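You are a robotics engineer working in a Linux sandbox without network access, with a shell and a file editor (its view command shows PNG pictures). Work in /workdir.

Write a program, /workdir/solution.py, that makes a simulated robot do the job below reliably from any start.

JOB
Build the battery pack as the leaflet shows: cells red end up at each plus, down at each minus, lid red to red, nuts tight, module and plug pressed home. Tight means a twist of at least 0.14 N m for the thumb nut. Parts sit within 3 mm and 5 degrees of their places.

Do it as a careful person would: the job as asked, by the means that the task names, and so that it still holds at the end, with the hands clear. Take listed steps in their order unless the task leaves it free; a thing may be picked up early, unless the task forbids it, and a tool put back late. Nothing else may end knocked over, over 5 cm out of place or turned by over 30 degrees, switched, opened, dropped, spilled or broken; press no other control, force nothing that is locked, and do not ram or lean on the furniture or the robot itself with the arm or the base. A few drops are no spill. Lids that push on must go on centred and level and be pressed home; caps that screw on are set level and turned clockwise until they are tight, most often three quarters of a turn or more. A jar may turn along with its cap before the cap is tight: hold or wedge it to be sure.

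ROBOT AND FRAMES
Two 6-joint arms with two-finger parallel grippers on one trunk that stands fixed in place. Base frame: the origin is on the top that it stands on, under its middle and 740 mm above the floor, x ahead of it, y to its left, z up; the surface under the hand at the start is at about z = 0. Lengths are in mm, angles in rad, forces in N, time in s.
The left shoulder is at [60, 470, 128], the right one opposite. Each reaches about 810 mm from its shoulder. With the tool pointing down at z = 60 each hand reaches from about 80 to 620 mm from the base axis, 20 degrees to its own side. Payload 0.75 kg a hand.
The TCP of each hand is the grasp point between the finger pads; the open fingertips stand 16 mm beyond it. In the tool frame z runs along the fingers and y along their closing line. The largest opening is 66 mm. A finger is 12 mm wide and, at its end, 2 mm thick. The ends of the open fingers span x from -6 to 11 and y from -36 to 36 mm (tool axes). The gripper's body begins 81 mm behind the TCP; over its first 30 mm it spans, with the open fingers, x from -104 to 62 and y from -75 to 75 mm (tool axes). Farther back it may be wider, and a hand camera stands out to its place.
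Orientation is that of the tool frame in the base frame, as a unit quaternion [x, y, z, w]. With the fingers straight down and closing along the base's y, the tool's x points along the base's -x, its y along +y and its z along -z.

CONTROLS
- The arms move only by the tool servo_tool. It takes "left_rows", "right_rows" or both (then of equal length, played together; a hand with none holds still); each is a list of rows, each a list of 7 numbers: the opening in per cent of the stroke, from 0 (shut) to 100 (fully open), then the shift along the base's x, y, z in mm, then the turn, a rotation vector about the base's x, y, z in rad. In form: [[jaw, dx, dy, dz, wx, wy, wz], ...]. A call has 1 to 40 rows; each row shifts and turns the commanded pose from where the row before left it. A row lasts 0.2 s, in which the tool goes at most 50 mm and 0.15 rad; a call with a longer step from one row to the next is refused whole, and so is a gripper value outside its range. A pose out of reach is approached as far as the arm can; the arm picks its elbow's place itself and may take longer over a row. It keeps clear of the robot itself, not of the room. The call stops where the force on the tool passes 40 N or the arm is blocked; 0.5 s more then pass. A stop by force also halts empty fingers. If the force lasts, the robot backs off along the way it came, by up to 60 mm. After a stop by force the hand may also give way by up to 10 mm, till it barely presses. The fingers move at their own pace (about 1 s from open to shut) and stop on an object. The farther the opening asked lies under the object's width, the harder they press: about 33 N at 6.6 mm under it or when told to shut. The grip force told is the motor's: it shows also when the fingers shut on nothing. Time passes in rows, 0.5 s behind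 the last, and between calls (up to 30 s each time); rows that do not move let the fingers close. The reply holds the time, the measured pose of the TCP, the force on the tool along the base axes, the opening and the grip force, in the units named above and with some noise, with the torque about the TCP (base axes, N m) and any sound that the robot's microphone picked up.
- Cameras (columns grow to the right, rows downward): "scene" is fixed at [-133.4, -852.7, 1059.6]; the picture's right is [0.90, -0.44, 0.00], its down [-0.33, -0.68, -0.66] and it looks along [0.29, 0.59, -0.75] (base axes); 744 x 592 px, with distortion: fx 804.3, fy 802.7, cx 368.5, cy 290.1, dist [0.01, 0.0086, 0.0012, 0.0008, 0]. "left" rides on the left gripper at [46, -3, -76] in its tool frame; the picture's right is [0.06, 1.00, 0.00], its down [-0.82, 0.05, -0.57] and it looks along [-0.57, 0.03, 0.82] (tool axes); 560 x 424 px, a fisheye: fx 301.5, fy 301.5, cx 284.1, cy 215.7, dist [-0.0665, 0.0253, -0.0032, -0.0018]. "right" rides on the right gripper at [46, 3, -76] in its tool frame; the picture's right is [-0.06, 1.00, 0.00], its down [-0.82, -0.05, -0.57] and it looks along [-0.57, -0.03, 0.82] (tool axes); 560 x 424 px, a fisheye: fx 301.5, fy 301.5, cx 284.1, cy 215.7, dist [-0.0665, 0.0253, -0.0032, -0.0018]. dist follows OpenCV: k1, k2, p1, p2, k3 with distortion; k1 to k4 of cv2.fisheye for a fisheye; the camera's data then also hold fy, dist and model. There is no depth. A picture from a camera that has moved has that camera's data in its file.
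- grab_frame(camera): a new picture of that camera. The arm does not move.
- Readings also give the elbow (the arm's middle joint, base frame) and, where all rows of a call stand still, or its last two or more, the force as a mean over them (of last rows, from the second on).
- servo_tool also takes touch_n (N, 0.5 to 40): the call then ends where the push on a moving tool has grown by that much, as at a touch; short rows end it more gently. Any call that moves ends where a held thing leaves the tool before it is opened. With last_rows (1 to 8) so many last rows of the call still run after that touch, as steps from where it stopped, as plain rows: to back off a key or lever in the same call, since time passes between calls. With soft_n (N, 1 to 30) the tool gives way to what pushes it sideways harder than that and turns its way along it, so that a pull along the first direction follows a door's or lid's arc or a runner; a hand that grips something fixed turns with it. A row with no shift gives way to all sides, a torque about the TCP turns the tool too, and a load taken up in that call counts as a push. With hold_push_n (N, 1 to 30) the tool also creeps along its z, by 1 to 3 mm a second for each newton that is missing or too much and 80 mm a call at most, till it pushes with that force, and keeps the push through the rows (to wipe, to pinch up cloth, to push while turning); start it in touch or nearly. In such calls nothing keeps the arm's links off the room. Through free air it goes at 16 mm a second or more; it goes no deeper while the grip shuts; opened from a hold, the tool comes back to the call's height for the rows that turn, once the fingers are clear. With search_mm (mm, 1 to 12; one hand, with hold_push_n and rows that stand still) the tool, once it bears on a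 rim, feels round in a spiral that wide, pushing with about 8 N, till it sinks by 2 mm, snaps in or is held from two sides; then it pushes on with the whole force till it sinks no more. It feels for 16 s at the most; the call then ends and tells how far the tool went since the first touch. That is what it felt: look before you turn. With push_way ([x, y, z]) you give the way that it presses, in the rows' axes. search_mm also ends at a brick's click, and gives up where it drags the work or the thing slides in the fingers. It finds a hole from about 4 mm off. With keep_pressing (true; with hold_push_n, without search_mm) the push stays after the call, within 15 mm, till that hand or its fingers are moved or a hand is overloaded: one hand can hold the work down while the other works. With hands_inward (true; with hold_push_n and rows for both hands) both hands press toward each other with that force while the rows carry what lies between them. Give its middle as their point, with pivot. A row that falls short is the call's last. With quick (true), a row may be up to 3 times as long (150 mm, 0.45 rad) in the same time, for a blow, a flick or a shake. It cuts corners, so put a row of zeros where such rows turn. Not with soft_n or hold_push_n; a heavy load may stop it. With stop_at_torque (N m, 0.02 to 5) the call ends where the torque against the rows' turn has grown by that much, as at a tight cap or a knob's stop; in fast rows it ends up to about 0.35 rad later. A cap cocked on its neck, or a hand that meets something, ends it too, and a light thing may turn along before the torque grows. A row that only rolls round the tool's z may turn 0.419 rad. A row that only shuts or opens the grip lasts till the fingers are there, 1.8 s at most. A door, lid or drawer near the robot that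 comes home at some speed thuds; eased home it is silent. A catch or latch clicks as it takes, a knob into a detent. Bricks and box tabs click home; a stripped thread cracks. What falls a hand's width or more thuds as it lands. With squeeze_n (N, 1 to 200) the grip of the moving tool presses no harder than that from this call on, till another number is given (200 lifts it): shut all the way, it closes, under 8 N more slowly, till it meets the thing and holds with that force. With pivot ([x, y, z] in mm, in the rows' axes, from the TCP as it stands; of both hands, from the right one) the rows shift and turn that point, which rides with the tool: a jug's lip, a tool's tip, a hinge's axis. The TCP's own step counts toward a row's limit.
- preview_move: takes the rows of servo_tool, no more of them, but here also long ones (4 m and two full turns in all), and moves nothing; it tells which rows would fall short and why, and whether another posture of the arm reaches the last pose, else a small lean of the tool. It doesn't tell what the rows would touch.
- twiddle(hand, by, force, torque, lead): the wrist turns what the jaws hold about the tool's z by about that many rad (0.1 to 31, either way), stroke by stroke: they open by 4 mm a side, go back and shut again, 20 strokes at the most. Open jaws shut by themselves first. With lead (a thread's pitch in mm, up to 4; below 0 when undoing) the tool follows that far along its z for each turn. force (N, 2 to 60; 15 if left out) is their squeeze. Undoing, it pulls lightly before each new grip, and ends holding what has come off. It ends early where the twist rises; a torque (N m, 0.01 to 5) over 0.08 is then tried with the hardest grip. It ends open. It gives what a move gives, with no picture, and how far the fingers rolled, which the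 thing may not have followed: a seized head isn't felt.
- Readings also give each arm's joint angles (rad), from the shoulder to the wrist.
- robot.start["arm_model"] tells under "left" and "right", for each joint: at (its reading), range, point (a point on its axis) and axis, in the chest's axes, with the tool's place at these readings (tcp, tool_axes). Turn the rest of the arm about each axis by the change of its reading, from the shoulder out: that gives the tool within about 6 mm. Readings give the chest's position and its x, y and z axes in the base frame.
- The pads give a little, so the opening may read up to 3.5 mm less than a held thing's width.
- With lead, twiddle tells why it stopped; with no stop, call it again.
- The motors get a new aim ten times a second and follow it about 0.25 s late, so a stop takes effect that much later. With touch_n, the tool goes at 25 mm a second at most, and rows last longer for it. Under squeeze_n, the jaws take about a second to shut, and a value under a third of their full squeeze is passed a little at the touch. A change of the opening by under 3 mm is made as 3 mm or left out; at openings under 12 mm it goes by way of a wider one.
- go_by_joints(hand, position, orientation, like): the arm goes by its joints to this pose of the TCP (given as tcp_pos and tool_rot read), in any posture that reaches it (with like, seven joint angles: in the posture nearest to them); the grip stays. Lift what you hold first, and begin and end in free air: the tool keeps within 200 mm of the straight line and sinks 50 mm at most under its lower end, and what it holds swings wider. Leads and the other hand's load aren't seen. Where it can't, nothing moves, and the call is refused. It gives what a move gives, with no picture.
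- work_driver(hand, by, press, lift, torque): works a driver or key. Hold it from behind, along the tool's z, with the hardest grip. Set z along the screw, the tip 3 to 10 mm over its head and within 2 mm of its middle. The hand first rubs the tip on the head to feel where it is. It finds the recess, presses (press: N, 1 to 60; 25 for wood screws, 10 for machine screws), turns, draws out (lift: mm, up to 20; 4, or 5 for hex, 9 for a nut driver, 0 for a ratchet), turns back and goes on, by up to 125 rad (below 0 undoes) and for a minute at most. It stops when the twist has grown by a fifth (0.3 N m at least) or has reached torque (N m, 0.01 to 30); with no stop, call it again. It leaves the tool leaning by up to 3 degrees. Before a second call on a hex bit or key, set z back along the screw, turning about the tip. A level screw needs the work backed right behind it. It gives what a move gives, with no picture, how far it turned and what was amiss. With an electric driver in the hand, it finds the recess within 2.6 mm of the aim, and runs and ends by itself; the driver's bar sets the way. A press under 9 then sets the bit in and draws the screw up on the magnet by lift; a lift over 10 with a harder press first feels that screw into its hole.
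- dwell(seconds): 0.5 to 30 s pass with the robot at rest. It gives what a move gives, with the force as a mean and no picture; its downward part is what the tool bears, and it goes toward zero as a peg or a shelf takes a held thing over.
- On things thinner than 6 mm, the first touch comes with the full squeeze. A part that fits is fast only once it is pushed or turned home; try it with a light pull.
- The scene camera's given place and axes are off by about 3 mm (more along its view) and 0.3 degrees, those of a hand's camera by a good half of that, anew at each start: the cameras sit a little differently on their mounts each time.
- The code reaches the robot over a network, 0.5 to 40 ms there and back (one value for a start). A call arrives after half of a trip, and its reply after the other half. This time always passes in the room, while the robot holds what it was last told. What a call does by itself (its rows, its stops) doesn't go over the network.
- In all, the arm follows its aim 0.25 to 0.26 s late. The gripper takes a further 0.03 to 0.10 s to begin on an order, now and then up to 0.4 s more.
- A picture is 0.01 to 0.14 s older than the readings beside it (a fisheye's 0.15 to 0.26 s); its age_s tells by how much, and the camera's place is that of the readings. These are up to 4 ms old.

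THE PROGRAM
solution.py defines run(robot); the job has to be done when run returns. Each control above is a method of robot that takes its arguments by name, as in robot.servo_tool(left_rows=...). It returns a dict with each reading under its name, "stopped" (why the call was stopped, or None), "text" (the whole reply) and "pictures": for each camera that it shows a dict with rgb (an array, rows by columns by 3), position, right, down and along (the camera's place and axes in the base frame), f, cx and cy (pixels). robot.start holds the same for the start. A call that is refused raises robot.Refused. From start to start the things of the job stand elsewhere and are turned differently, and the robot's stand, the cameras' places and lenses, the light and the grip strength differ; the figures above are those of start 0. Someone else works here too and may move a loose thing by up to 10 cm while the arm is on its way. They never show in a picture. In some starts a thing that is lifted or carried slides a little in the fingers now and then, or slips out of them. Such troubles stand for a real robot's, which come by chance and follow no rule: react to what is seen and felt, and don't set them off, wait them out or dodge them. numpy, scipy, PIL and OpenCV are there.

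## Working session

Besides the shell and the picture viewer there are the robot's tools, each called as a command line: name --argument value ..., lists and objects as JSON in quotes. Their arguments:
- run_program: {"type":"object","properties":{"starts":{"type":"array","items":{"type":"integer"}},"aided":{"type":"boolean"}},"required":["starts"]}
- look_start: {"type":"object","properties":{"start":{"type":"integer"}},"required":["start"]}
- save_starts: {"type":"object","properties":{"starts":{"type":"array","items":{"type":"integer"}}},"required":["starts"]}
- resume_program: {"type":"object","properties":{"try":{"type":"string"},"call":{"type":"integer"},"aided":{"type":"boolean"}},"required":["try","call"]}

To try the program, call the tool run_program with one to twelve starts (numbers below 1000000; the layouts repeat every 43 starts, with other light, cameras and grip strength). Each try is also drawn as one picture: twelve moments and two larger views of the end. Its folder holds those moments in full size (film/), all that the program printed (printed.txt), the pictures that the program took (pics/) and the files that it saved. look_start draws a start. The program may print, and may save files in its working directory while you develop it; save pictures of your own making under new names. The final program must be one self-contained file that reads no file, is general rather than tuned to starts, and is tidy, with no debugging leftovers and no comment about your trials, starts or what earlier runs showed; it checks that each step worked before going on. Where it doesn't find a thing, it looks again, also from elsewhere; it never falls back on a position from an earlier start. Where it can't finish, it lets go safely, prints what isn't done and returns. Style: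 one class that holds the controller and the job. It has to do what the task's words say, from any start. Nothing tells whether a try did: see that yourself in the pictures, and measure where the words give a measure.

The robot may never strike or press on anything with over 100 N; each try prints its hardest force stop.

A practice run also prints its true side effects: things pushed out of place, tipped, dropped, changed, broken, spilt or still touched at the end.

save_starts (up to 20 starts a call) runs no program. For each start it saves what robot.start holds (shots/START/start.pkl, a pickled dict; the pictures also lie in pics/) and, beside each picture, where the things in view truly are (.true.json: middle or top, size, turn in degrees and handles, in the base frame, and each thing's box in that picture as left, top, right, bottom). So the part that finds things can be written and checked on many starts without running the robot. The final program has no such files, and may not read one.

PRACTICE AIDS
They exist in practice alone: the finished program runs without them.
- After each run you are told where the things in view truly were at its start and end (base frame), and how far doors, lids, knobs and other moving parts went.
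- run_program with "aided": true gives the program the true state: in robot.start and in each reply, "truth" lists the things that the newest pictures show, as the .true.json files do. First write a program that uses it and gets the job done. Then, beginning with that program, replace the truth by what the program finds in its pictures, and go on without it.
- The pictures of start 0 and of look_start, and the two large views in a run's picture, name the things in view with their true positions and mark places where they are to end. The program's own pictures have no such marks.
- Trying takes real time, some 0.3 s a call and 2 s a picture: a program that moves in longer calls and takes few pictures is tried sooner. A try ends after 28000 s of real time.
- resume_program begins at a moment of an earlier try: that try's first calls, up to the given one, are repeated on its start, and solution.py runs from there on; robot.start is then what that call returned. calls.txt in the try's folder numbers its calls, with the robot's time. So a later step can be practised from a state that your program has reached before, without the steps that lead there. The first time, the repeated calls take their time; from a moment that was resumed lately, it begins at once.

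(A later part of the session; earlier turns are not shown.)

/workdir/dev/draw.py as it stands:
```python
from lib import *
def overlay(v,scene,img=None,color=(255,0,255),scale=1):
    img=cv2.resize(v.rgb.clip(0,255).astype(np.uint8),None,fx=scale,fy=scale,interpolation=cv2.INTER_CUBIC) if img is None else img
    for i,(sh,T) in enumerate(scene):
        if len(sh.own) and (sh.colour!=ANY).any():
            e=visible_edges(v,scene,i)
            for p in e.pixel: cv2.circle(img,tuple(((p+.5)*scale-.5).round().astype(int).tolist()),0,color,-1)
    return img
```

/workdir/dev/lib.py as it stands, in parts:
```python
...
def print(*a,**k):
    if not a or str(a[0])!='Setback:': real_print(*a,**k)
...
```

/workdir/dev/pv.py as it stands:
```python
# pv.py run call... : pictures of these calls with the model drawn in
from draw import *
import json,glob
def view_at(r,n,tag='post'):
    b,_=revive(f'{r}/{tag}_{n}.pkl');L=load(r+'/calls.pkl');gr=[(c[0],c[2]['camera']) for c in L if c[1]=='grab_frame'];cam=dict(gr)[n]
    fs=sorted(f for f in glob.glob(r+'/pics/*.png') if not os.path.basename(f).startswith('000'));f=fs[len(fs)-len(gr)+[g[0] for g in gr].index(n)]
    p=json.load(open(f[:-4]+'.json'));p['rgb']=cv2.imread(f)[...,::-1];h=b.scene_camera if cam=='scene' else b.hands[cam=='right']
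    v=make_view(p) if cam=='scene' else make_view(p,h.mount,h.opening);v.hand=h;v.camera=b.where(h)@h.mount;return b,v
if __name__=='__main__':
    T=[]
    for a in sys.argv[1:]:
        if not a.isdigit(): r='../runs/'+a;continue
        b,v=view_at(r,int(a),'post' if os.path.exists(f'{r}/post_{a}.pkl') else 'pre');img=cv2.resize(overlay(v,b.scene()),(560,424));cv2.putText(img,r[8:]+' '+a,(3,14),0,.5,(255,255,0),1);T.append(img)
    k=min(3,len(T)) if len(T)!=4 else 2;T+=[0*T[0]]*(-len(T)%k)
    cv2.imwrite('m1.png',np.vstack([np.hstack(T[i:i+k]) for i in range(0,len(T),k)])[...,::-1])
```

```bash
cd /workdir/dev; cat src/35_detect.py src/30_vision.py
```

```text
# ---------------------------------------------------------------- finding parts by their colours

WORK_LOW, WORK_HIGH = np.array([[-100, -600], [640, 600]])
FAMILIES = [[STEEL, WHITE, GREY], [BLACK, DARK, PIT], [YELLOW, BRASS],
            [TABLE], [RED], [GREEN], [TEAL], [ORANGE], [BLUE]]
LEAFLET = make_shape([box(ANY, span(430), (-3, 100), (0, 303))])
LEAFLET_LEAN = spin(X, -0.47)


def on_table(place):
    return pose((*place[:2], 0), turn(place[2] * Z))


def in_work_area(points):
    return ((points[..., :2] > WORK_LOW) & (points[..., :2] < WORK_HIGH)).all(-1)


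def grouped(groups, weights):
    """A pattern: groups of points, each of one colour."""
    sizes = [len(points) for _, points in groups]
    return Record(point=np.concatenate([points for _, points in groups]), weight=np.divide(weights, sum(weights)),
                  colour=np.repeat([colour for colour, _ in groups], sizes),
                  mean=np.repeat(np.eye(len(sizes)) / sizes, sizes, 0))


def make_pattern(scene, eye, margin):
    """What an eye sees of a thing that stands at the origin, and of the table just round it."""
    shape, where = scene[0]
    ahead, radius, size = apply(where, shape.middle) - eye, shape.radius + margin + 6, 100
    across = unit(np.cross(ahead, (1, 0.618, 0)))
    grid = np.linspace(-radius, radius, size)
    way = unit(ahead + grid[:, None, None] * across + grid[:, None] * unit(np.cross(ahead, across))).reshape(-1, 3)
    distance, colour, _, number = cast(scene, pose(eye), way)
    hit, step = number >= 0, grid[1] - grid[0]
    height = np.median(eye[2] + way[hit, 2] * distance[hit]) / 2
    points = eye + way * np.where(hit, distance, (height - eye[2]) / way[:, 2].clip(None, -0.01))[:, None]
    out = step * cv2.distanceTransform((~hit).astype(np.uint8).reshape(size, size), cv2.DIST_L2, 5).ravel()
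    groups, weights = [], []
    for own in np.setdiff1d(colour[hit], ANY):
        inside = np.flatnonzero(cv2.erode((colour == own).astype(np.uint8).reshape(size, size), np.ones((2, 2))))
        if len(inside) > (0.2 if own in (BLACK, DARK, PIT) else 0.02) * hit.sum():
            few = np.linspace(0, len(inside) - 1, 10 + int(len(inside) ** 0.5)).astype(int)
            groups.append((own, points[inside[few]]))
            weights.append(len(inside) ** 0.35)
    ring = np.flatnonzero((out > margin) & (out < margin + max(2, step)))
    return grouped([*groups, (TABLE, points[ring[::1 + len(ring) // 70]])], [*weights, 0.6 * sum(weights)])


def pattern_scores(view, maps, pattern, places):
    """For each place (x, y and turn), how well all the pattern's colours are met, from 0 to 1."""
    flat = (pattern.point[:, 0] + 1j * pattern.point[:, 1]) * np.exp(1j * places[:, 2:])
    points = np.stack([flat.real + places[:, :1], flat.imag + places[:, 1:2], flat.real * 0 + pattern.point[:, 2]], -1)
    like = maps[(pattern.colour, *pixels_of(view, points))]
    return (np.exp(np.log(like @ pattern.mean + 0.1) @ pattern.weight) - 0.1) * in_work_area(places)


def climb(view, maps, pattern, places, spreads, random):
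    """Improves each of these places by random steps of falling size."""
    radius = length(pattern.point[:, :2]).mean()
    for spread in spreads:
        steps = random.standard_normal((len(places), 40 + 300 // len(places), 3))
        steps[:, 0] = 0
        tries = places[:, None] + spread * steps * [1, 1, 0.7 / radius]
        scores = pattern_scores(view, maps, pattern, tries.reshape(-1, 3)).reshape(len(places), -1)
        places = tries[np.arange(len(places)), scores.argmax(1)]
    return places, scores.max(1)


def distinct(places, scores, apart, count):
    """The best places, leaving out those that lie near a better one."""
    kept, places = [], places[np.argsort(-scores)]
    while len(places) and len(kept) < count:
        kept.append(places[0])
        places = places[length(places[:, :2] - places[0, :2]) > apart]
    return np.array(kept)


def seed_places(view, maps, pattern, random):
    """Random places at which a point of a pattern meets a pixel of its colour."""
    seeds, eye = [np.zeros((1, 3))], view.camera[:3, 3]
    for colour in np.setdiff1d(pattern.colour, TABLE):
        pixels, own = np.argwhere(maps[colour] > 0.5)[:, ::-1], pattern.point[pattern.colour == colour]
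        if len(pixels) > 5:
            way = rays(view.lens, random.choice(pixels, 6000)) @ view.camera[:3, :3].T
            point, yaw = random.choice(own, 6000), random.uniform(-np.pi, np.pi, 6000)
            met = eye + way * ((point[:, 2] - eye[2]) / way[:, 2].clip(None, -0.01))[:, None]
            flat = (point[:, 0] + 1j * point[:, 1]) * np.exp(1j * yaw)
            seeds.append(np.c_[met[:, 0] - flat.real, met[:, 1] - flat.imag, yaw][in_work_area(met)][:1000])
    return np.concatenate(seeds)


def colour_maps(view, scene):
    """How like each colour every pixel is; where fingers or known things are, no colour counts for or against."""
    if view.maps is None:
        feature = features(view.rgb)
        view.maps = np.array([likeness(feature, colour) for colour in range(ANY)])
        best = view.maps.max(0)
        for family in FAMILIES:
            view.maps[family] = np.minimum(3 * view.maps[family], 1) * (view.maps[family].max(0) / best) ** 4
    height, width = view.free.shape
    pixel = np.moveaxis(np.mgrid[1:height:3, 1:width:3][::-1], 0, -1)
    taken = cast(scene, view.camera, rays(view.lens, pixel.reshape(-1, 2)))[3].reshape(pixel.shape[:2]) >= 0
    taken = cv2.resize(cv2.dilate(taken.astype(np.uint8), np.ones((3, 3))), (width, height)) > 0
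    maps = np.where(view.free & ~taken, view.maps, np.float32(0.1))
    maps[TABLE][taken | ~view.free] = 0.6
    return maps


def pixels_of(view, points):
    """Rows and columns at which points of the base frame are seen; points out of sight fall on the border."""
    x, y = np.moveaxis(project(view.lens, apply(inverse(view.camera), points)).round().astype(int), -1, 0)
    return y.clip(0, view.free.shape[0] - 1), x.clip(0, view.free.shape[1] - 1)


def detect(view, maps, scene, random):
    """The best score and place of a thing that is given as it stands at the origin."""
    def improved(place, spreads):
        eye = apply(inverse(on_table(place)), view.camera[:3, 3])
        seen = make_pattern(scene, eye, 0.8 + 1.5 * length(eye) / view.lens.f[0])
        (place,), (score,) = climb(view, maps, seen, place[None], spreads, random)
        return score, place

    pattern, radius = make_pattern(scene, 3000 * Z, 10), scene[0][0].radius
    places = seed_places(view, maps, pattern, random)
    places = distinct(places, pattern_scores(view, maps, pattern, places), radius / 4, 30)
    places, scores = climb(view, maps, pattern, places, radius / np.array([4, 6, 10, 16]), random)
    if scores.max() < 0.2:
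        return 0.0, places[0]
    good = scores > 0.7 * scores.max()
    found = [improved(place + [0, 0, turned], radius / np.array([3, 5, 10]))
             for place in distinct(places[good], scores[good], radius, 3) for turned in np.arange(8) * np.pi / 4]
    for count, spreads in ((5, (4, 3, 2)), (3, (2, 1, 0.5))):
        found = [improved(place, spreads) for _, place in sorted(found, key=lambda pair: -pair[0])[:count]]
    return max(found, key=lambda pair: pair[0])


def detect_leaflet(view, maps, random):
    """The leaflet stands ahead and faces the robot; its white margins and the table round its foot give its place."""
    def line(start, end, lean=LEAFLET_LEAN):
        return apply(lean, np.linspace(start, end, 16))

    pattern = grouped([(WHITE, line((-205, 0, 5), (205, 0, 5))), (TABLE, line((-215, -6, 0), (215, -6, 0), np.eye(4))),
                       (WHITE, np.concatenate([line((x, 0, 5), (x, 0, 250)) for x in (-205, 205)])),
                       (TABLE, np.concatenate([line((x, 0, 0), (x, 0, 70)) for x in (-217, 217)])),
                       (WHITE, np.concatenate([line((-195, 0, z), (195, 0, z)) for z in (30, 80, 130, 200)])),
                       (TABLE, line((-215, -30, 0), (215, -30, 0), np.eye(4)))], [1, 1, 1, 1, 2, 1])
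    maps = np.maximum(maps, 0.5 * maps[[BLACK, DARK, PIT]].max(0))
    places = random.uniform((250, -350, -1.95), (560, 350, -1.2), (40000, 3))
    scores = np.concatenate([pattern_scores(view, maps, pattern, some) for some in np.split(places, 20)])
    places, scores = climb(view, maps, pattern, distinct(places, scores, 15, 30), (20, 14, 10, 7, 5, 3, 2), random)
    scores *= abs(places[:, 2] + np.pi / 2) < 0.45
    return scores.max(), places[scores.argmax()]


def without_arms(view, other):
    """Fills in what the dark arms hide in a fixed camera's picture from another one."""
    dark = [cv2.blur(colour_maps(some, [])[[BLACK, DARK, PIT]].max(0), (9, 9)) for some in (view, other)]
    view.rgb, view.maps = np.where((dark[0] > dark[1] + 0.3)[..., None], other.rgb, view.rgb), None
    return view


def cell_in_stand(hole, red_up):
    return pose((*hole, CELL_IN_STAND)) @ spin(X, 0 if red_up else np.pi)


def read_stand(view, scene, stand, holes, random):
    """The poses in the stand of the cells that are plainly seen in these holes."""
    maps = np.concatenate([colour_maps(view, []), [0.5 * view.free]])
    options = {hole: [[], [cell_in_stand(hole, True)], [cell_in_stand(hole, False)]] for hole in holes}
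    chosen, sure = {hole: options[hole][2] for hole in holes}, {}
    for hole in holes * 2:
        points = np.r_[random.uniform((-6, -6, 26), (6, 6, 33), (150, 3)), random.uniform(-6, (6, 6, 26), (80, 3))]
        points = apply(stand, points + (*hole, CELL_IN_STAND))
        way, scores = unit(apply(inverse(view.camera), points)), []
        for chosen[hole] in options[hole]:
            cells = [(SHAPES["cell"], stand @ local) for some in chosen.values() for local in some]
            scores.append(maps[(cast(scene + cells, view.camera, way)[1], *pixels_of(view, points))].mean())
        _, second, best = np.argsort(scores)
        chosen[hole], sure[hole] = options[hole][best], scores[best] > max(0.6, scores[second] + 0.12)
    return [local for hole in holes if sure[hole] for local in chosen[hole]]


# ---------------------------------------------------------------- comparing parts with pictures

TABLE_RGB = np.array([78, 116, 165.0])
# Per colour, once the table is balanced to TABLE_RGB: log brightness, redness, blueness; their spreads; and the
# correlation of redness with blueness.
PALETTE = np.array([
    [5.76, -0.090, 0.124, 0.20, 0.014, 0.014, -0.10],
    [5.92, -0.036, 0.046, 0.30, 0.015, 0.015, -0.17],
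    [5.18, -0.033, 0.044, 0.26, 0.014, 0.014, 0.03],
    [5.62, 0.254, 0.021, 0.18, 0.066, 0.016, -0.43],
    [6.20, -0.025, 0.032, 0.24, 0.025, 0.015, -0.18],
    [5.86, 0.043, -0.202, 0.30, 0.018, 0.045, -0.62],
    [5.05, -0.214, -0.083, 0.25, 0.054, 0.033, 0.85],
    [5.47, -0.213, 0.041, 0.29, 0.070, 0.016, -0.15],
    [5.60, 0.030, -0.159, 0.20, 0.032, 0.040, -0.77],
    [5.66, 0.190, -0.092, 0.23, 0.048, 0.049, -0.85],
    [5.44, -0.115, 0.266, 0.21, 0.026, 0.047, -0.80],
    [5.94, -0.041, 0.043, 0.24, 0.014, 0.017, -0.23],
    [5.27, -0.034, 0.040, 0.27, 0.013, 0.014, 0.00],
    [4.23, -0.029, 0.041, 0.39, 0.016, 0.020, 0.10],
    [0, 0, 0, 1e3, 1e3, 1e3, 0]], np.float32)
# A finger in the tool's frame, y counted outward from the opening: its corners, and the edges that the camera sees.
FINGER_CORNERS = np.array([[9, 0, 16.4], [-1.5, 0, 16], [8.3, 3.4, 16], [-26.4, 6.9, -53], [-25, 9, -62], [0, 26, -75],
                           [19.5, 25, -38], [22.5, 23.5, -61], [27.5, 23.5, -58], [28.5, 23.7, -46], [28.3, 5, -47]])
FINGER_EDGES = np.array([[[8.53, 3.82, 15], [17.44, 21.1, -28]], [[9, 0.06, 16.51], [0.7, -0.15, 16.09]],
                         [[-1.88, 0.05, 15], [-23.52, 6.07, -45]]])


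def hit_solids(shape, eye, way):
    """Distance to the first solid on each ray, that solid's colour and the face that is met."""
    way = np.where(abs(way) < 1e-7, 1e-7, way)
    distance, solid, face = np.full(len(way), np.inf), np.zeros(len(way), int), np.zeros(len(way), int)
    a, b = (shape.low - eye) / way, (shape.high - eye) / way
    inside = np.flatnonzero(np.minimum(a, b).max(1).clip(0) <= np.maximum(a, b).min(1))
    if len(inside):
        way, offset, is_round = way[inside], shape.centre - eye, shape.round
        near, far = 0, np.inf
        for k in range(3):
            middle, half = offset[:, k] / way[:, k, None], shape.half[:, k] / abs(way[:, k, None])
            near, far = np.maximum(near, middle - half), np.minimum(far, middle + half)
        flat = (way[:, :2] ** 2).sum(1)[:, None]
        middle = way[:, :2] @ offset[is_round, :2].T / flat
        square = middle ** 2 - ((offset[is_round, :2] ** 2).sum(1) - shape.half[is_round, 0] ** 2) / flat
        half = np.where(square > 0, np.sqrt(abs(square)), -1)
        near[:, is_round] = np.maximum(near[:, is_round], middle - half)
        near[:, is_round] += np.where(near[:, is_round] > middle + half, np.inf, 0)
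        near[near > far] = np.inf
        solid[inside], distance[inside] = near.argmin(1), near.min(1)
        met = solid[inside]
        gap = abs(way * np.minimum(distance[inside], 1e5)[:, None] - offset[met]) - shape.half[met]
        face[inside] = np.where(is_round[met], 2 * (gap[:, 2] > -1e-4), gap.argmax(1))
    return distance, shape.colour[solid], face


def cast(scene, camera, way):
    """Distance, colour, face and number of the part that each ray (camera's frame) meets first; the table is -1."""
    way = way @ camera[:3, :3].T
    distance, colour = np.full(len(way), np.inf), np.where(way[:, 2] < -0.1, TABLE, ANY)
    face, number = np.zeros(len(way), int), np.full(len(way), -1)
    for i, (shape, where) in enumerate(scene):
        offset = apply(where, shape.middle) - camera[:3, 3]
        near = np.flatnonzero((way @ offset).clip(0) ** 2 >= offset @ offset - shape.radius ** 2)
        if len(near):
            met = hit_solids(shape, apply(inverse(where), camera[:3, 3]), way[near] @ where[:3, :3])
            first = met[0] < distance[near]
            near = near[first]
            distance[near], colour[near], face[near], number[near] = *(a[first] for a in met), i
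    return distance, colour, face, number


def on_finger(points, side, opening):
    return (points + [0, opening / 2, 0]) * [1, side, 1]


def finger_mask(lens, size, mount, opening):
    mask = np.zeros(size, np.uint8)
    for side in (1, -1):
        corners = apply(inverse(mount), on_finger(FINGER_CORNERS, side, opening))
        for piece in (corners[:8], corners[[4, 5, 7, 8, 9, 10]]):
            lines = np.concatenate([piece[:, None] * t + piece * (1 - t) for t in (0, 0.25, 0.5)]).reshape(-1, 3)
            cv2.fillConvexPoly(mask, cv2.convexHull(project(lens, lines).round().astype(np.int32)), 1)
    return cv2.dilate(mask, cv2.getStructuringElement(cv2.MORPH_ELLIPSE, (7, 7))) > 0


def make_view(picture, mount=None, opening=0.0):
    """A picture with its colours balanced on the table, and the part of it that the fingers leave free."""
    rgb, lens = picture["rgb"].astype(np.float32), lens_of(picture)
    y, x = np.indices(rgb.shape[:2])
    free = np.ones(x.shape, bool)
    if mount is not None:
        free = ~finger_mask(lens, x.shape, mount, opening) & (length(np.stack([x, y], -1) - lens.centre) < 292)
    free[:3] = free[-3:] = free[:, :3] = free[:, -3:] = False
    few = rgb[::4, ::4][free[::4, ::4]]
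    red, green, blue = few.T
    table = few[(blue > 1.35 * red) & (green > 1.12 * red) & (blue > 1.15 * green) & (blue > 60)]
    gain = TABLE_RGB / np.median(table, axis=0) if len(table) > 100 else np.ones(3)
    return Record(rgb=cv2.GaussianBlur(rgb * gain.astype(np.float32), (0, 0), 0.6), lens=lens, free=free,
                  camera=camera_pose(picture), hand=None, maps=None)


def usable(view, pixel):
    height, width = view.free.shape
    x, y = pixel[..., 0].round().astype(int), pixel[..., 1].round().astype(int)
    return view.free[y.clip(0, height - 1), x.clip(0, width - 1)]


def in_range(view, points):
    """Whether points are near enough to a camera for the parts' details to show."""
    return length(points - view.camera[:3, 3]) < 2.3 * view.lens.f[0]


def sample(image, pixel):
    pixel = pixel.astype(np.float32)
    return cv2.remap(image, pixel[..., 0], pixel[..., 1], cv2.INTER_LINEAR, borderMode=cv2.BORDER_REPLICATE)


def features(rgb):
    total = rgb.sum(-1) + 24
    return np.stack([np.log(total), (rgb[..., 0] - rgb[..., 1]) / total, (rgb[..., 2] - rgb[..., 1]) / total], -1)


def likeness(feature, colour, shade=1.0):
    """How like the given colours these pixels are, from 0 to 1; shade widens what is allowed in brightness."""
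    known = PALETTE[colour]
    bright, red, blue = np.moveaxis((feature - known[..., :3]) / known[..., 3:6], -1, 0)
    link = known[..., 6]
    return 1 / (1 + (((bright / shade) ** 2 + red ** 2 + (blue - link * red) ** 2 / (1 - link ** 2)) / 12) ** 2)


def loose_likeness(feature, colour):
    """Likeness that allows for the hand's shadow and for glare."""
    glare = 0.7 * (feature[..., 0] > 6.3) * np.isin(colour, (BRASS, GREEN, BLUE))
    return np.maximum(likeness(feature, colour, 1.7), glare)


def normals(lens, seen, tangent):
    along = project(lens, seen + 0.1 * tangent) - project(lens, seen)
    return along[:, ::-1] * [1, -1]


def visible_edges(view, scene, number):
    """Points on one part's visible edges: their places in the part, their normals and the colours on both sides."""
    shape, where = scene[number]
    to_camera = inverse(view.camera) @ where
    eye = inverse(to_camera)[:3, 3]
    skip = max(1, int(3 * length(eye) / view.lens.f[0] / shape.step))
    own, side, at, tangent = (a[::skip].copy() for a in (shape.own, shape.side, shape.at, shape.tangent))
    flank = side != 0
    out = eye[:2] - shape.centre[own[flank], :2]
    angle = np.arctan2(out[:, 1], out[:, 0]) + side[flank] * np.arccos(
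        np.minimum(shape.half[own[flank], 0] / np.maximum(length(out), 1e-6), 1))
    at[flank, 0], at[flank, 1] = np.cos(angle), np.sin(angle)
    point = shape.centre[own] + shape.half[own] * at
    seen = apply(to_camera, point)
    pixel, depth = project(view.lens, seen), length(seen)
    normal = normals(view.lens, seen, tangent @ to_camera[:3, :3].T)
    keep = np.flatnonzero(usable(view, pixel) & (length(normal) * depth > 0.01 * view.lens.f[0]))
    keep = keep[cast(scene, view.camera, unit(seen[keep]))[0] > depth[keep] - 0.3]
    normal = unit(normal[keep])
    beside = pixel[keep] + np.array([-2.4, -0.4, 0.4, 2.4])[:, None, None] * normal
    _, colour, face, _ = (a.reshape(4, -1) for a in cast(scene, view.camera, rays(view.lens, beside.reshape(-1, 2))))
    look = np.where(colour[1] == colour[2], colour * 3 + face, colour)
    clean = (look[0] == look[1]) & (look[2] == look[3]) & (look[1] != look[2])
    edges = Record(point=point[keep[clean]], normal=normal[clean], colours=colour[1:3, clean].T)
    return place_edges(view, edges, where)


def place_edges(view, edges, where):
    """Sets the edges' pixels, and their slope: how far they move along their normals as the part shifts and turns."""
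    to_camera = inverse(view.camera) @ where
    seen = apply(to_camera, edges.point)
    edges.pixel = project(view.lens, seen)
    moved = project(view.lens, seen + 0.01 * to_camera[:3, :3].T[:, None])
    shift = 100 * ((moved - edges.pixel) * edges.normal).sum(2).T
    edges.slope = np.hstack([shift, np.cross(edges.point, shift)])
    return edges


def edge_scores(view, edges, reach):
    """How much each place along each normal, in half pixels, looks like that edge; the steepness and contrast there."""
    offsets = np.arange(-2 * reach - 5, 2 * reach + 6) / 2
    pixel = edges.pixel[:, None] + offsets[:, None] * edges.normal[:, None]
    along = edges.normal[:, None, ::-1] * [1, -1]
    line = sum(sample(view.rgb, pixel + k * along) for k in (-1, 0, 1)) / 3
    light = line ** 2 / 128
    steep, contrast = length(light[:, 6:-4] - light[:, 4:-6]), length(line[:, 10:] - line[:, :-10])
    feature = features(line)
    like = loose_likeness(feature[:, :-10], edges.colours[:, :1])
    like *= loose_likeness(feature[:, 10:], edges.colours[:, 1:])
    peak = steep / (cv2.dilate(steep, np.ones((1, 11))) + 1e-3)
    score = like * contrast ** 2 / (contrast ** 2 + 18 ** 2) * peak ** 2 * usable(view, pixel[:, 5:-5])
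    return score.astype(np.float32), steep, contrast


def nearest_edges(view, edges, reach):
    """The best edge near each point: its offset along the normal, and its weight."""
    score, steep, contrast = edge_scores(view, edges, reach + 2)
    offsets = np.arange(score.shape[1]) / 2 - reach - 2
    score[:, :2] = score[:, -2:] = 0
    score[:, 2:-2] *= (steep[:, 2:-2] >= steep[:, 1:-3]) & (steep[:, 2:-2] > steep[:, 3:-1])
    rows = np.arange(len(score))
    best = (score * np.exp(-0.5 * (offsets / (0.8 * reach)) ** 2)).argmax(1).clip(2, len(offsets) - 3)
    a, b, c = (steep[rows, best + k] for k in (-2, 0, 2))
    fine = (0.5 * (a - c) / np.minimum(a - 2 * b + c, -1e-3)).clip(-0.6, 0.6)
    return offsets[best] + fine, score[rows, best] * np.minimum(contrast[rows, best] / 60, 1)


def search_edges(view, edges, effect, random):
    """The mix of the given unit changes that brings most edges onto their like in the picture (cross-entropy)."""
    reach = int(np.clip(3 * np.percentile(length(effect), 70) + 2, 4, 45))
    score, size = edge_scores(view, edges, reach)[0], effect.shape[1]
    mean, root = np.zeros(size), 1.3 * np.eye(size)
    for blur in (reach / 3, reach / 5, reach / 8, reach / 12, 1.5, 1):
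        blurred = np.pad(cv2.GaussianBlur(score, (0, 1), max(blur, 1)), ((0, 0), (1, 1)))
        tries = mean + random.standard_normal((200 * size, size)) @ root.T
        columns = (2 * (tries @ effect.T + reach) + 1.5).astype(int).clip(0, blurred.shape[1] - 1)
        total = blurred[np.arange(len(score)), columns].sum(1) * np.exp(-0.01 * (tries ** 2).sum(1))
        best = tries[np.argsort(-total)[:10 * size]]
        mean, root = best.mean(0), np.linalg.cholesky(1.5 * np.atleast_2d(np.cov(best.T)) + 1e-4 * np.eye(size))
    return mean


def agreement(view, scene, number):
    """How well the picture's colours fit one part's visible surface, from 0 to 1, and that surface's pixels."""
    shape, where = scene[number]
    outline = project(view.lens, apply(inverse(view.camera) @ where, corners_of(shape))).clip(0, view.free.shape[::-1])
    low, high = outline.min(0), outline.max(0)
    step = max(1.0, np.sqrt(np.prod(high - low) / 1500))
    pixel = np.mgrid[low[0]:high[0]:step, low[1]:high[1]:step].reshape(2, -1).T
    pixel = pixel[usable(view, pixel)]
    _, colour, _, met = cast(scene, view.camera, rays(view.lens, pixel))
    own = (met == number) & (colour != ANY)
    if not own.any():
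        return 0.0, 0.0
    like = loose_likeness(features(sample(view.rgb, pixel[own][None])[0]), colour[own])
    return float(like.mean()), own.sum() * step ** 2


def measure_mount(view, mount, opening):
    """The camera's true place on the tool, from the outlines of the open fingers."""
    counts, spread, change = (30, 12, 30), np.array([1.5, 1.5, 3, 0.003, 0.003, 0.003]), np.zeros(6)
    line = np.concatenate([np.linspace(a, b, n) for (a, b), n in zip(FINGER_EDGES, counts)])
    tangent = np.repeat(unit(FINGER_EDGES[:, 1] - FINGER_EDGES[:, 0]), counts, 0)
    point = np.concatenate([on_finger(line, side, opening) for side in (1, -1)])
    inner = np.concatenate([on_finger(0 * line + [4, 5, 0], side, opening) for side in (1, -1)])
    tangent, rows = np.concatenate([tangent, tangent * [1, -1, 1]]), np.arange(len(point))
    for reach in (20, 14, 8, 5, 3, 3):
        to_camera = inverse(mount @ twist(change))
        seen = apply(to_camera, point)
        pixel, normal = project(view.lens, seen), unit(normals(view.lens, seen, tangent @ to_camera[:3, :3].T))
        normal *= np.sign(((pixel - project(view.lens, apply(to_camera, inner))) * normal).sum(1))[:, None]
        offsets = np.arange(-2 * reach - 4, 2 * reach + 5) / 2
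        grey = sample(view.rgb, pixel[:, None] + offsets[:, None] * normal[:, None]).mean(2)
        steep = (grey[:, 2:] ** 2 - grey[:, :-2] ** 2) / 128
        best = ((grey[:, 6:-2] + 8) / (grey[:, 2:-6] + 8)).argmax(1) + 3
        for _ in range(2):
            best = (best + np.argmax([steep[rows, best + k] for k in (-1, 0, 1)], 0) - 1).clip(2, steep.shape[1] - 3)
        a, b, c = (steep[rows, best + k] for k in (-2, 0, 2))
        found = offsets[best + 1] + (0.5 * (a - c) / np.minimum(a - 2 * b + c, -1e-3)).clip(-0.6, 0.6)
        shift = 100 * ((project(view.lens, seen + 0.01 * np.eye(3)[:, None]) - pixel) * normal).sum(2).T
        slope, step = -np.hstack([shift, np.cross(seen, shift)]), np.zeros(6)
        for scale in (reach / 2, reach / 4, reach / 6):
            weighted = slope.T * (np.clip(b / 25, 0, 1) / (1 + ((found - slope @ step) / scale) ** 2))
            step = np.linalg.solve(weighted @ slope + np.diag(spread ** -2), weighted @ found - change / spread ** 2)
        change += step
    return mount @ twist(change)
```

View /workdir/dev/m1.png

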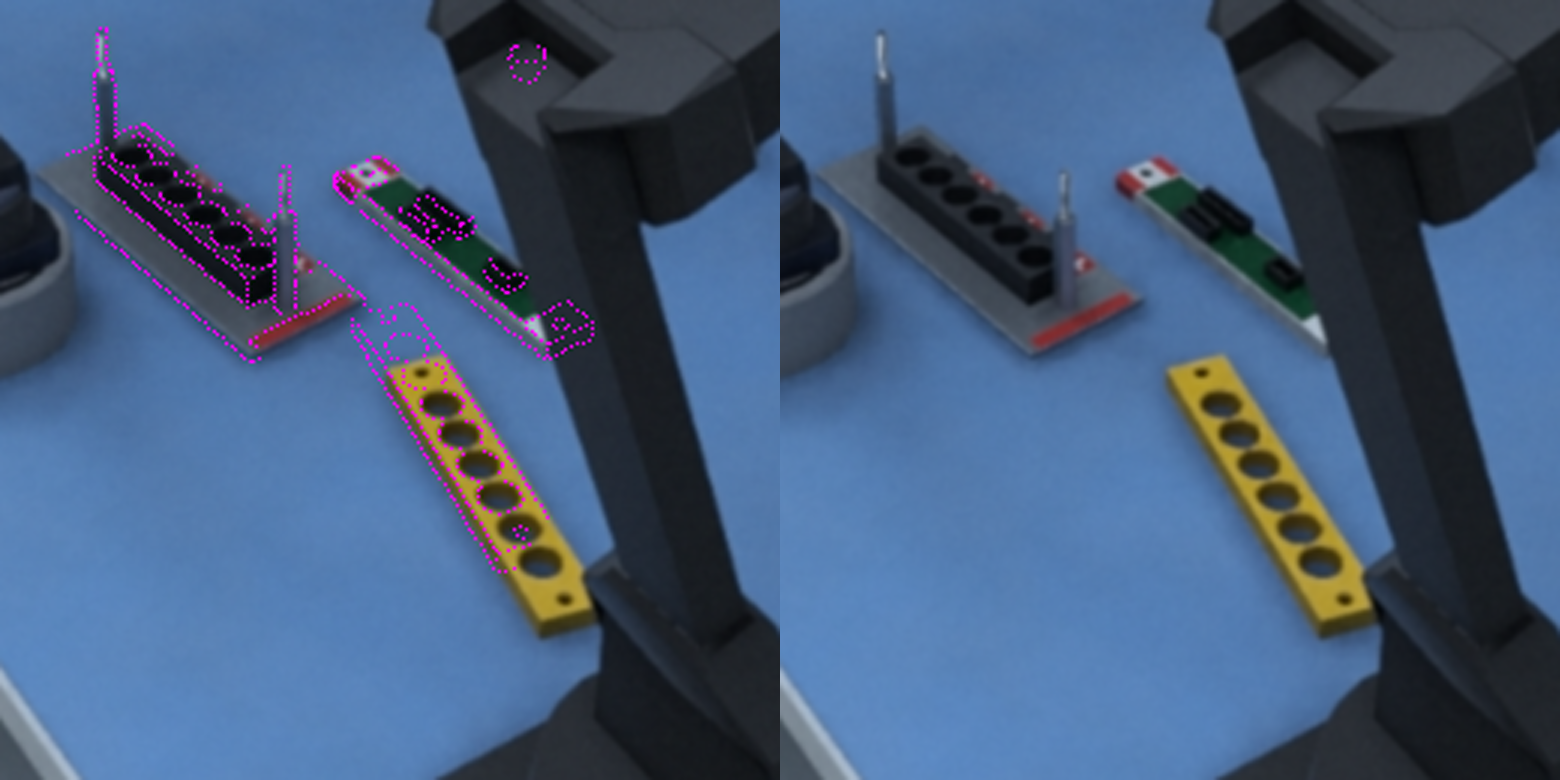

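```bash
cd /workdir/runs; grep -h "spot s \(sp\|li\|cr\|st\).* True" 04[0-9]_*/log.txt 05*/log.txt | grep -v None | awk '$1<=8' | python -c "
import sys,re,numpy as np
for l in sys.stdin:
    m=re.findall(r'\[([^\]]*)\]',l); e=np.array(m[1].split(),float)
    if np.linalg.norm(e[:2])>16: print(l.strip())
" | head -30; grep -h "spot s sp.* True" 05*/log.txt | awk '$1<=8 {print $6}' | sort | uniq -c
```

```text
5   spot s li9 True 0.99 [ 225. -265.    0.] [-5. 16.  0.]
5   spot s sp8 True 0.80 [176. 129.   0.] [-44.  -3.  -0.]
5   spot s sp8 True 0.89 [ 209. -209.    0.] [ -2. -18.  -0.]
5   spot s sp8 True 0.81 [ 154. -145.    0.] [-35.  30.  -0.]
      1 0.82
      3 0.83
      1 0.85
      1 0.89
      1 0.92
      2 0.93
      1 0.94
      6 0.97
      8 0.99
     30 1.00
```

```bash
cd /workdir/dev; export OMP_NUM_THREADS=1; awk '$1>=583 && $1<=604' ../runs/057_start164/log.txt | cut -c1-200; python pv.py 057_start164 591 595 $(awk '$1>595 && $1<=601 && /fit/ {print $1}' ../runs/057_start164/log.txt | uniq)
```

```text
583   press True [0.2 0.7] 1
584   nudge [ 0. -0. -0.] F [-0. -0. -2.] w 11.9
587    fit l 0.2mm 0.07deg cr0:0.92 st1:0.77 li9:0.60 nu10:0.85 nu11:0.70 mo12:0.74 0.4s
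587   seen cr0 0.92 0.95 5258
587   seen li9 0.60 0.85 8996
587   seen mo12 0.74 0.93 5062
587   release mo12 [-0.47 -0.04  0.87 -0.17  0.32 -0.25]
587 == checkpoint press in the plug
591    fit r 0.8mm 0.14deg cr0:0.67 st1:0.86 ce4:1.00 sp8:0.90 li9:0.79 nu10:0.79 0.2s
591    fit r 0.3mm 0.06deg cr0:0.68 st1:0.86 ce4:1.00 sp8:0.90 li9:0.83 nu10:0.78 0.1s
591   seen pl13 0.00 0.00 0 hidden None
591    fit r 0.8mm 0.08deg cr0:0.67 st1:0.86 ce4:1.00 sp8:0.91 li9:0.83 nu10:0.79 pl13:0.81 0.4s
591   try_out pl13 tilt 90 0.81 []
591    fit r 0.8mm 0.05deg cr0:0.68 st1:0.86 ce4:1.00 sp8:0.90 li9:0.82 nu10:0.78 pl13:0.52 0.6s
591   try_out pl13 tilt 0 0.52 []
591   spot r pl13 True 0.86 [ 344. -129.    6.] None
591    fit r 0.4mm 0.08deg cr0:0.67 st1:0.86 ce4:1.00 sp8:0.91 li9:0.83 nu10:0.79 pl13:0.81 0.3s
591 == checkpoint press in the plug
591   choose pl13 right 0.57 5.54 [ 140.92 -123.37    5.7 ]
595    fit r 1.4mm 0.36deg cr0:0.57 0.1s
595   seen pl13 0.00 0.09 1590 NOT None
595    fit r 0.4mm 0.09deg cr0:0.63 0.2s
595   seen pl13 0.00 0.09 1594 NOT None
595    fit r 0.4mm 0.10deg cr0:0.63 0.1s
595   seen pl13 0.00 0.00 0 hidden None
595    fit r 0.7mm 0.09deg cr0:0.62 pl13:0.91 0.4s
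595   try_out pl13 tilt 90 0.91 []
595    fit r 0.8mm 0.11deg cr0:0.63 pl13:0.36 0.1s
595   try_out pl13 tilt 0 0.36 []
595   spot r pl13 True 0.93 [382. -43.   6.] None
595    fit r 0.4mm 0.09deg cr0:0.63 pl13:0.91 0.2s
595 SETBACK the plug is not where it was
596 ! go_by_joints [] None
598 ! go_by_joints [] None
598 == checkpoint press in the plug
601    fit r 0.8mm 0.17deg cr0:1.00 st1:0.95 li9:0.12 nu10:0.79 0.1s
601    fit r 0.3mm 0.05deg cr0:1.00 st1:0.96 li9:0.12 nu10:0.79 0.1s
601   seen pl13 0.00 0.00 0 hidden None
601    fit r 0.6mm 0.06deg cr0:1.00 st1:0.96 li9:0.11 nu10:0.93 pl13:0.88 0.2s
601   try_out pl13 tilt 90 0.88 []
601    fit r 1.9mm 0.08deg cr0:1.00 st1:0.96 li9:0.12 nu10:0.79 pl13:0.38 0.1s
601   try_out pl13 tilt 0 0.38 []
601   spot r pl13 True 0.89 [382. -44.   6.] None
601    fit r 0.3mm 0.06deg cr0:1.00 st1:0.96 li9:0.11 nu10:0.86 pl13:0.86 0.2s
601 == checkpoint press in the plug
601 SETBACK no way to bring the plug to its place
602 ! go_by_joints [] None
603 ! go_by_joints [] None
603 == checkpoint press in the plug
603 SETBACK no way to bring the plug to its place
604 ! go_by_joints [] None
```

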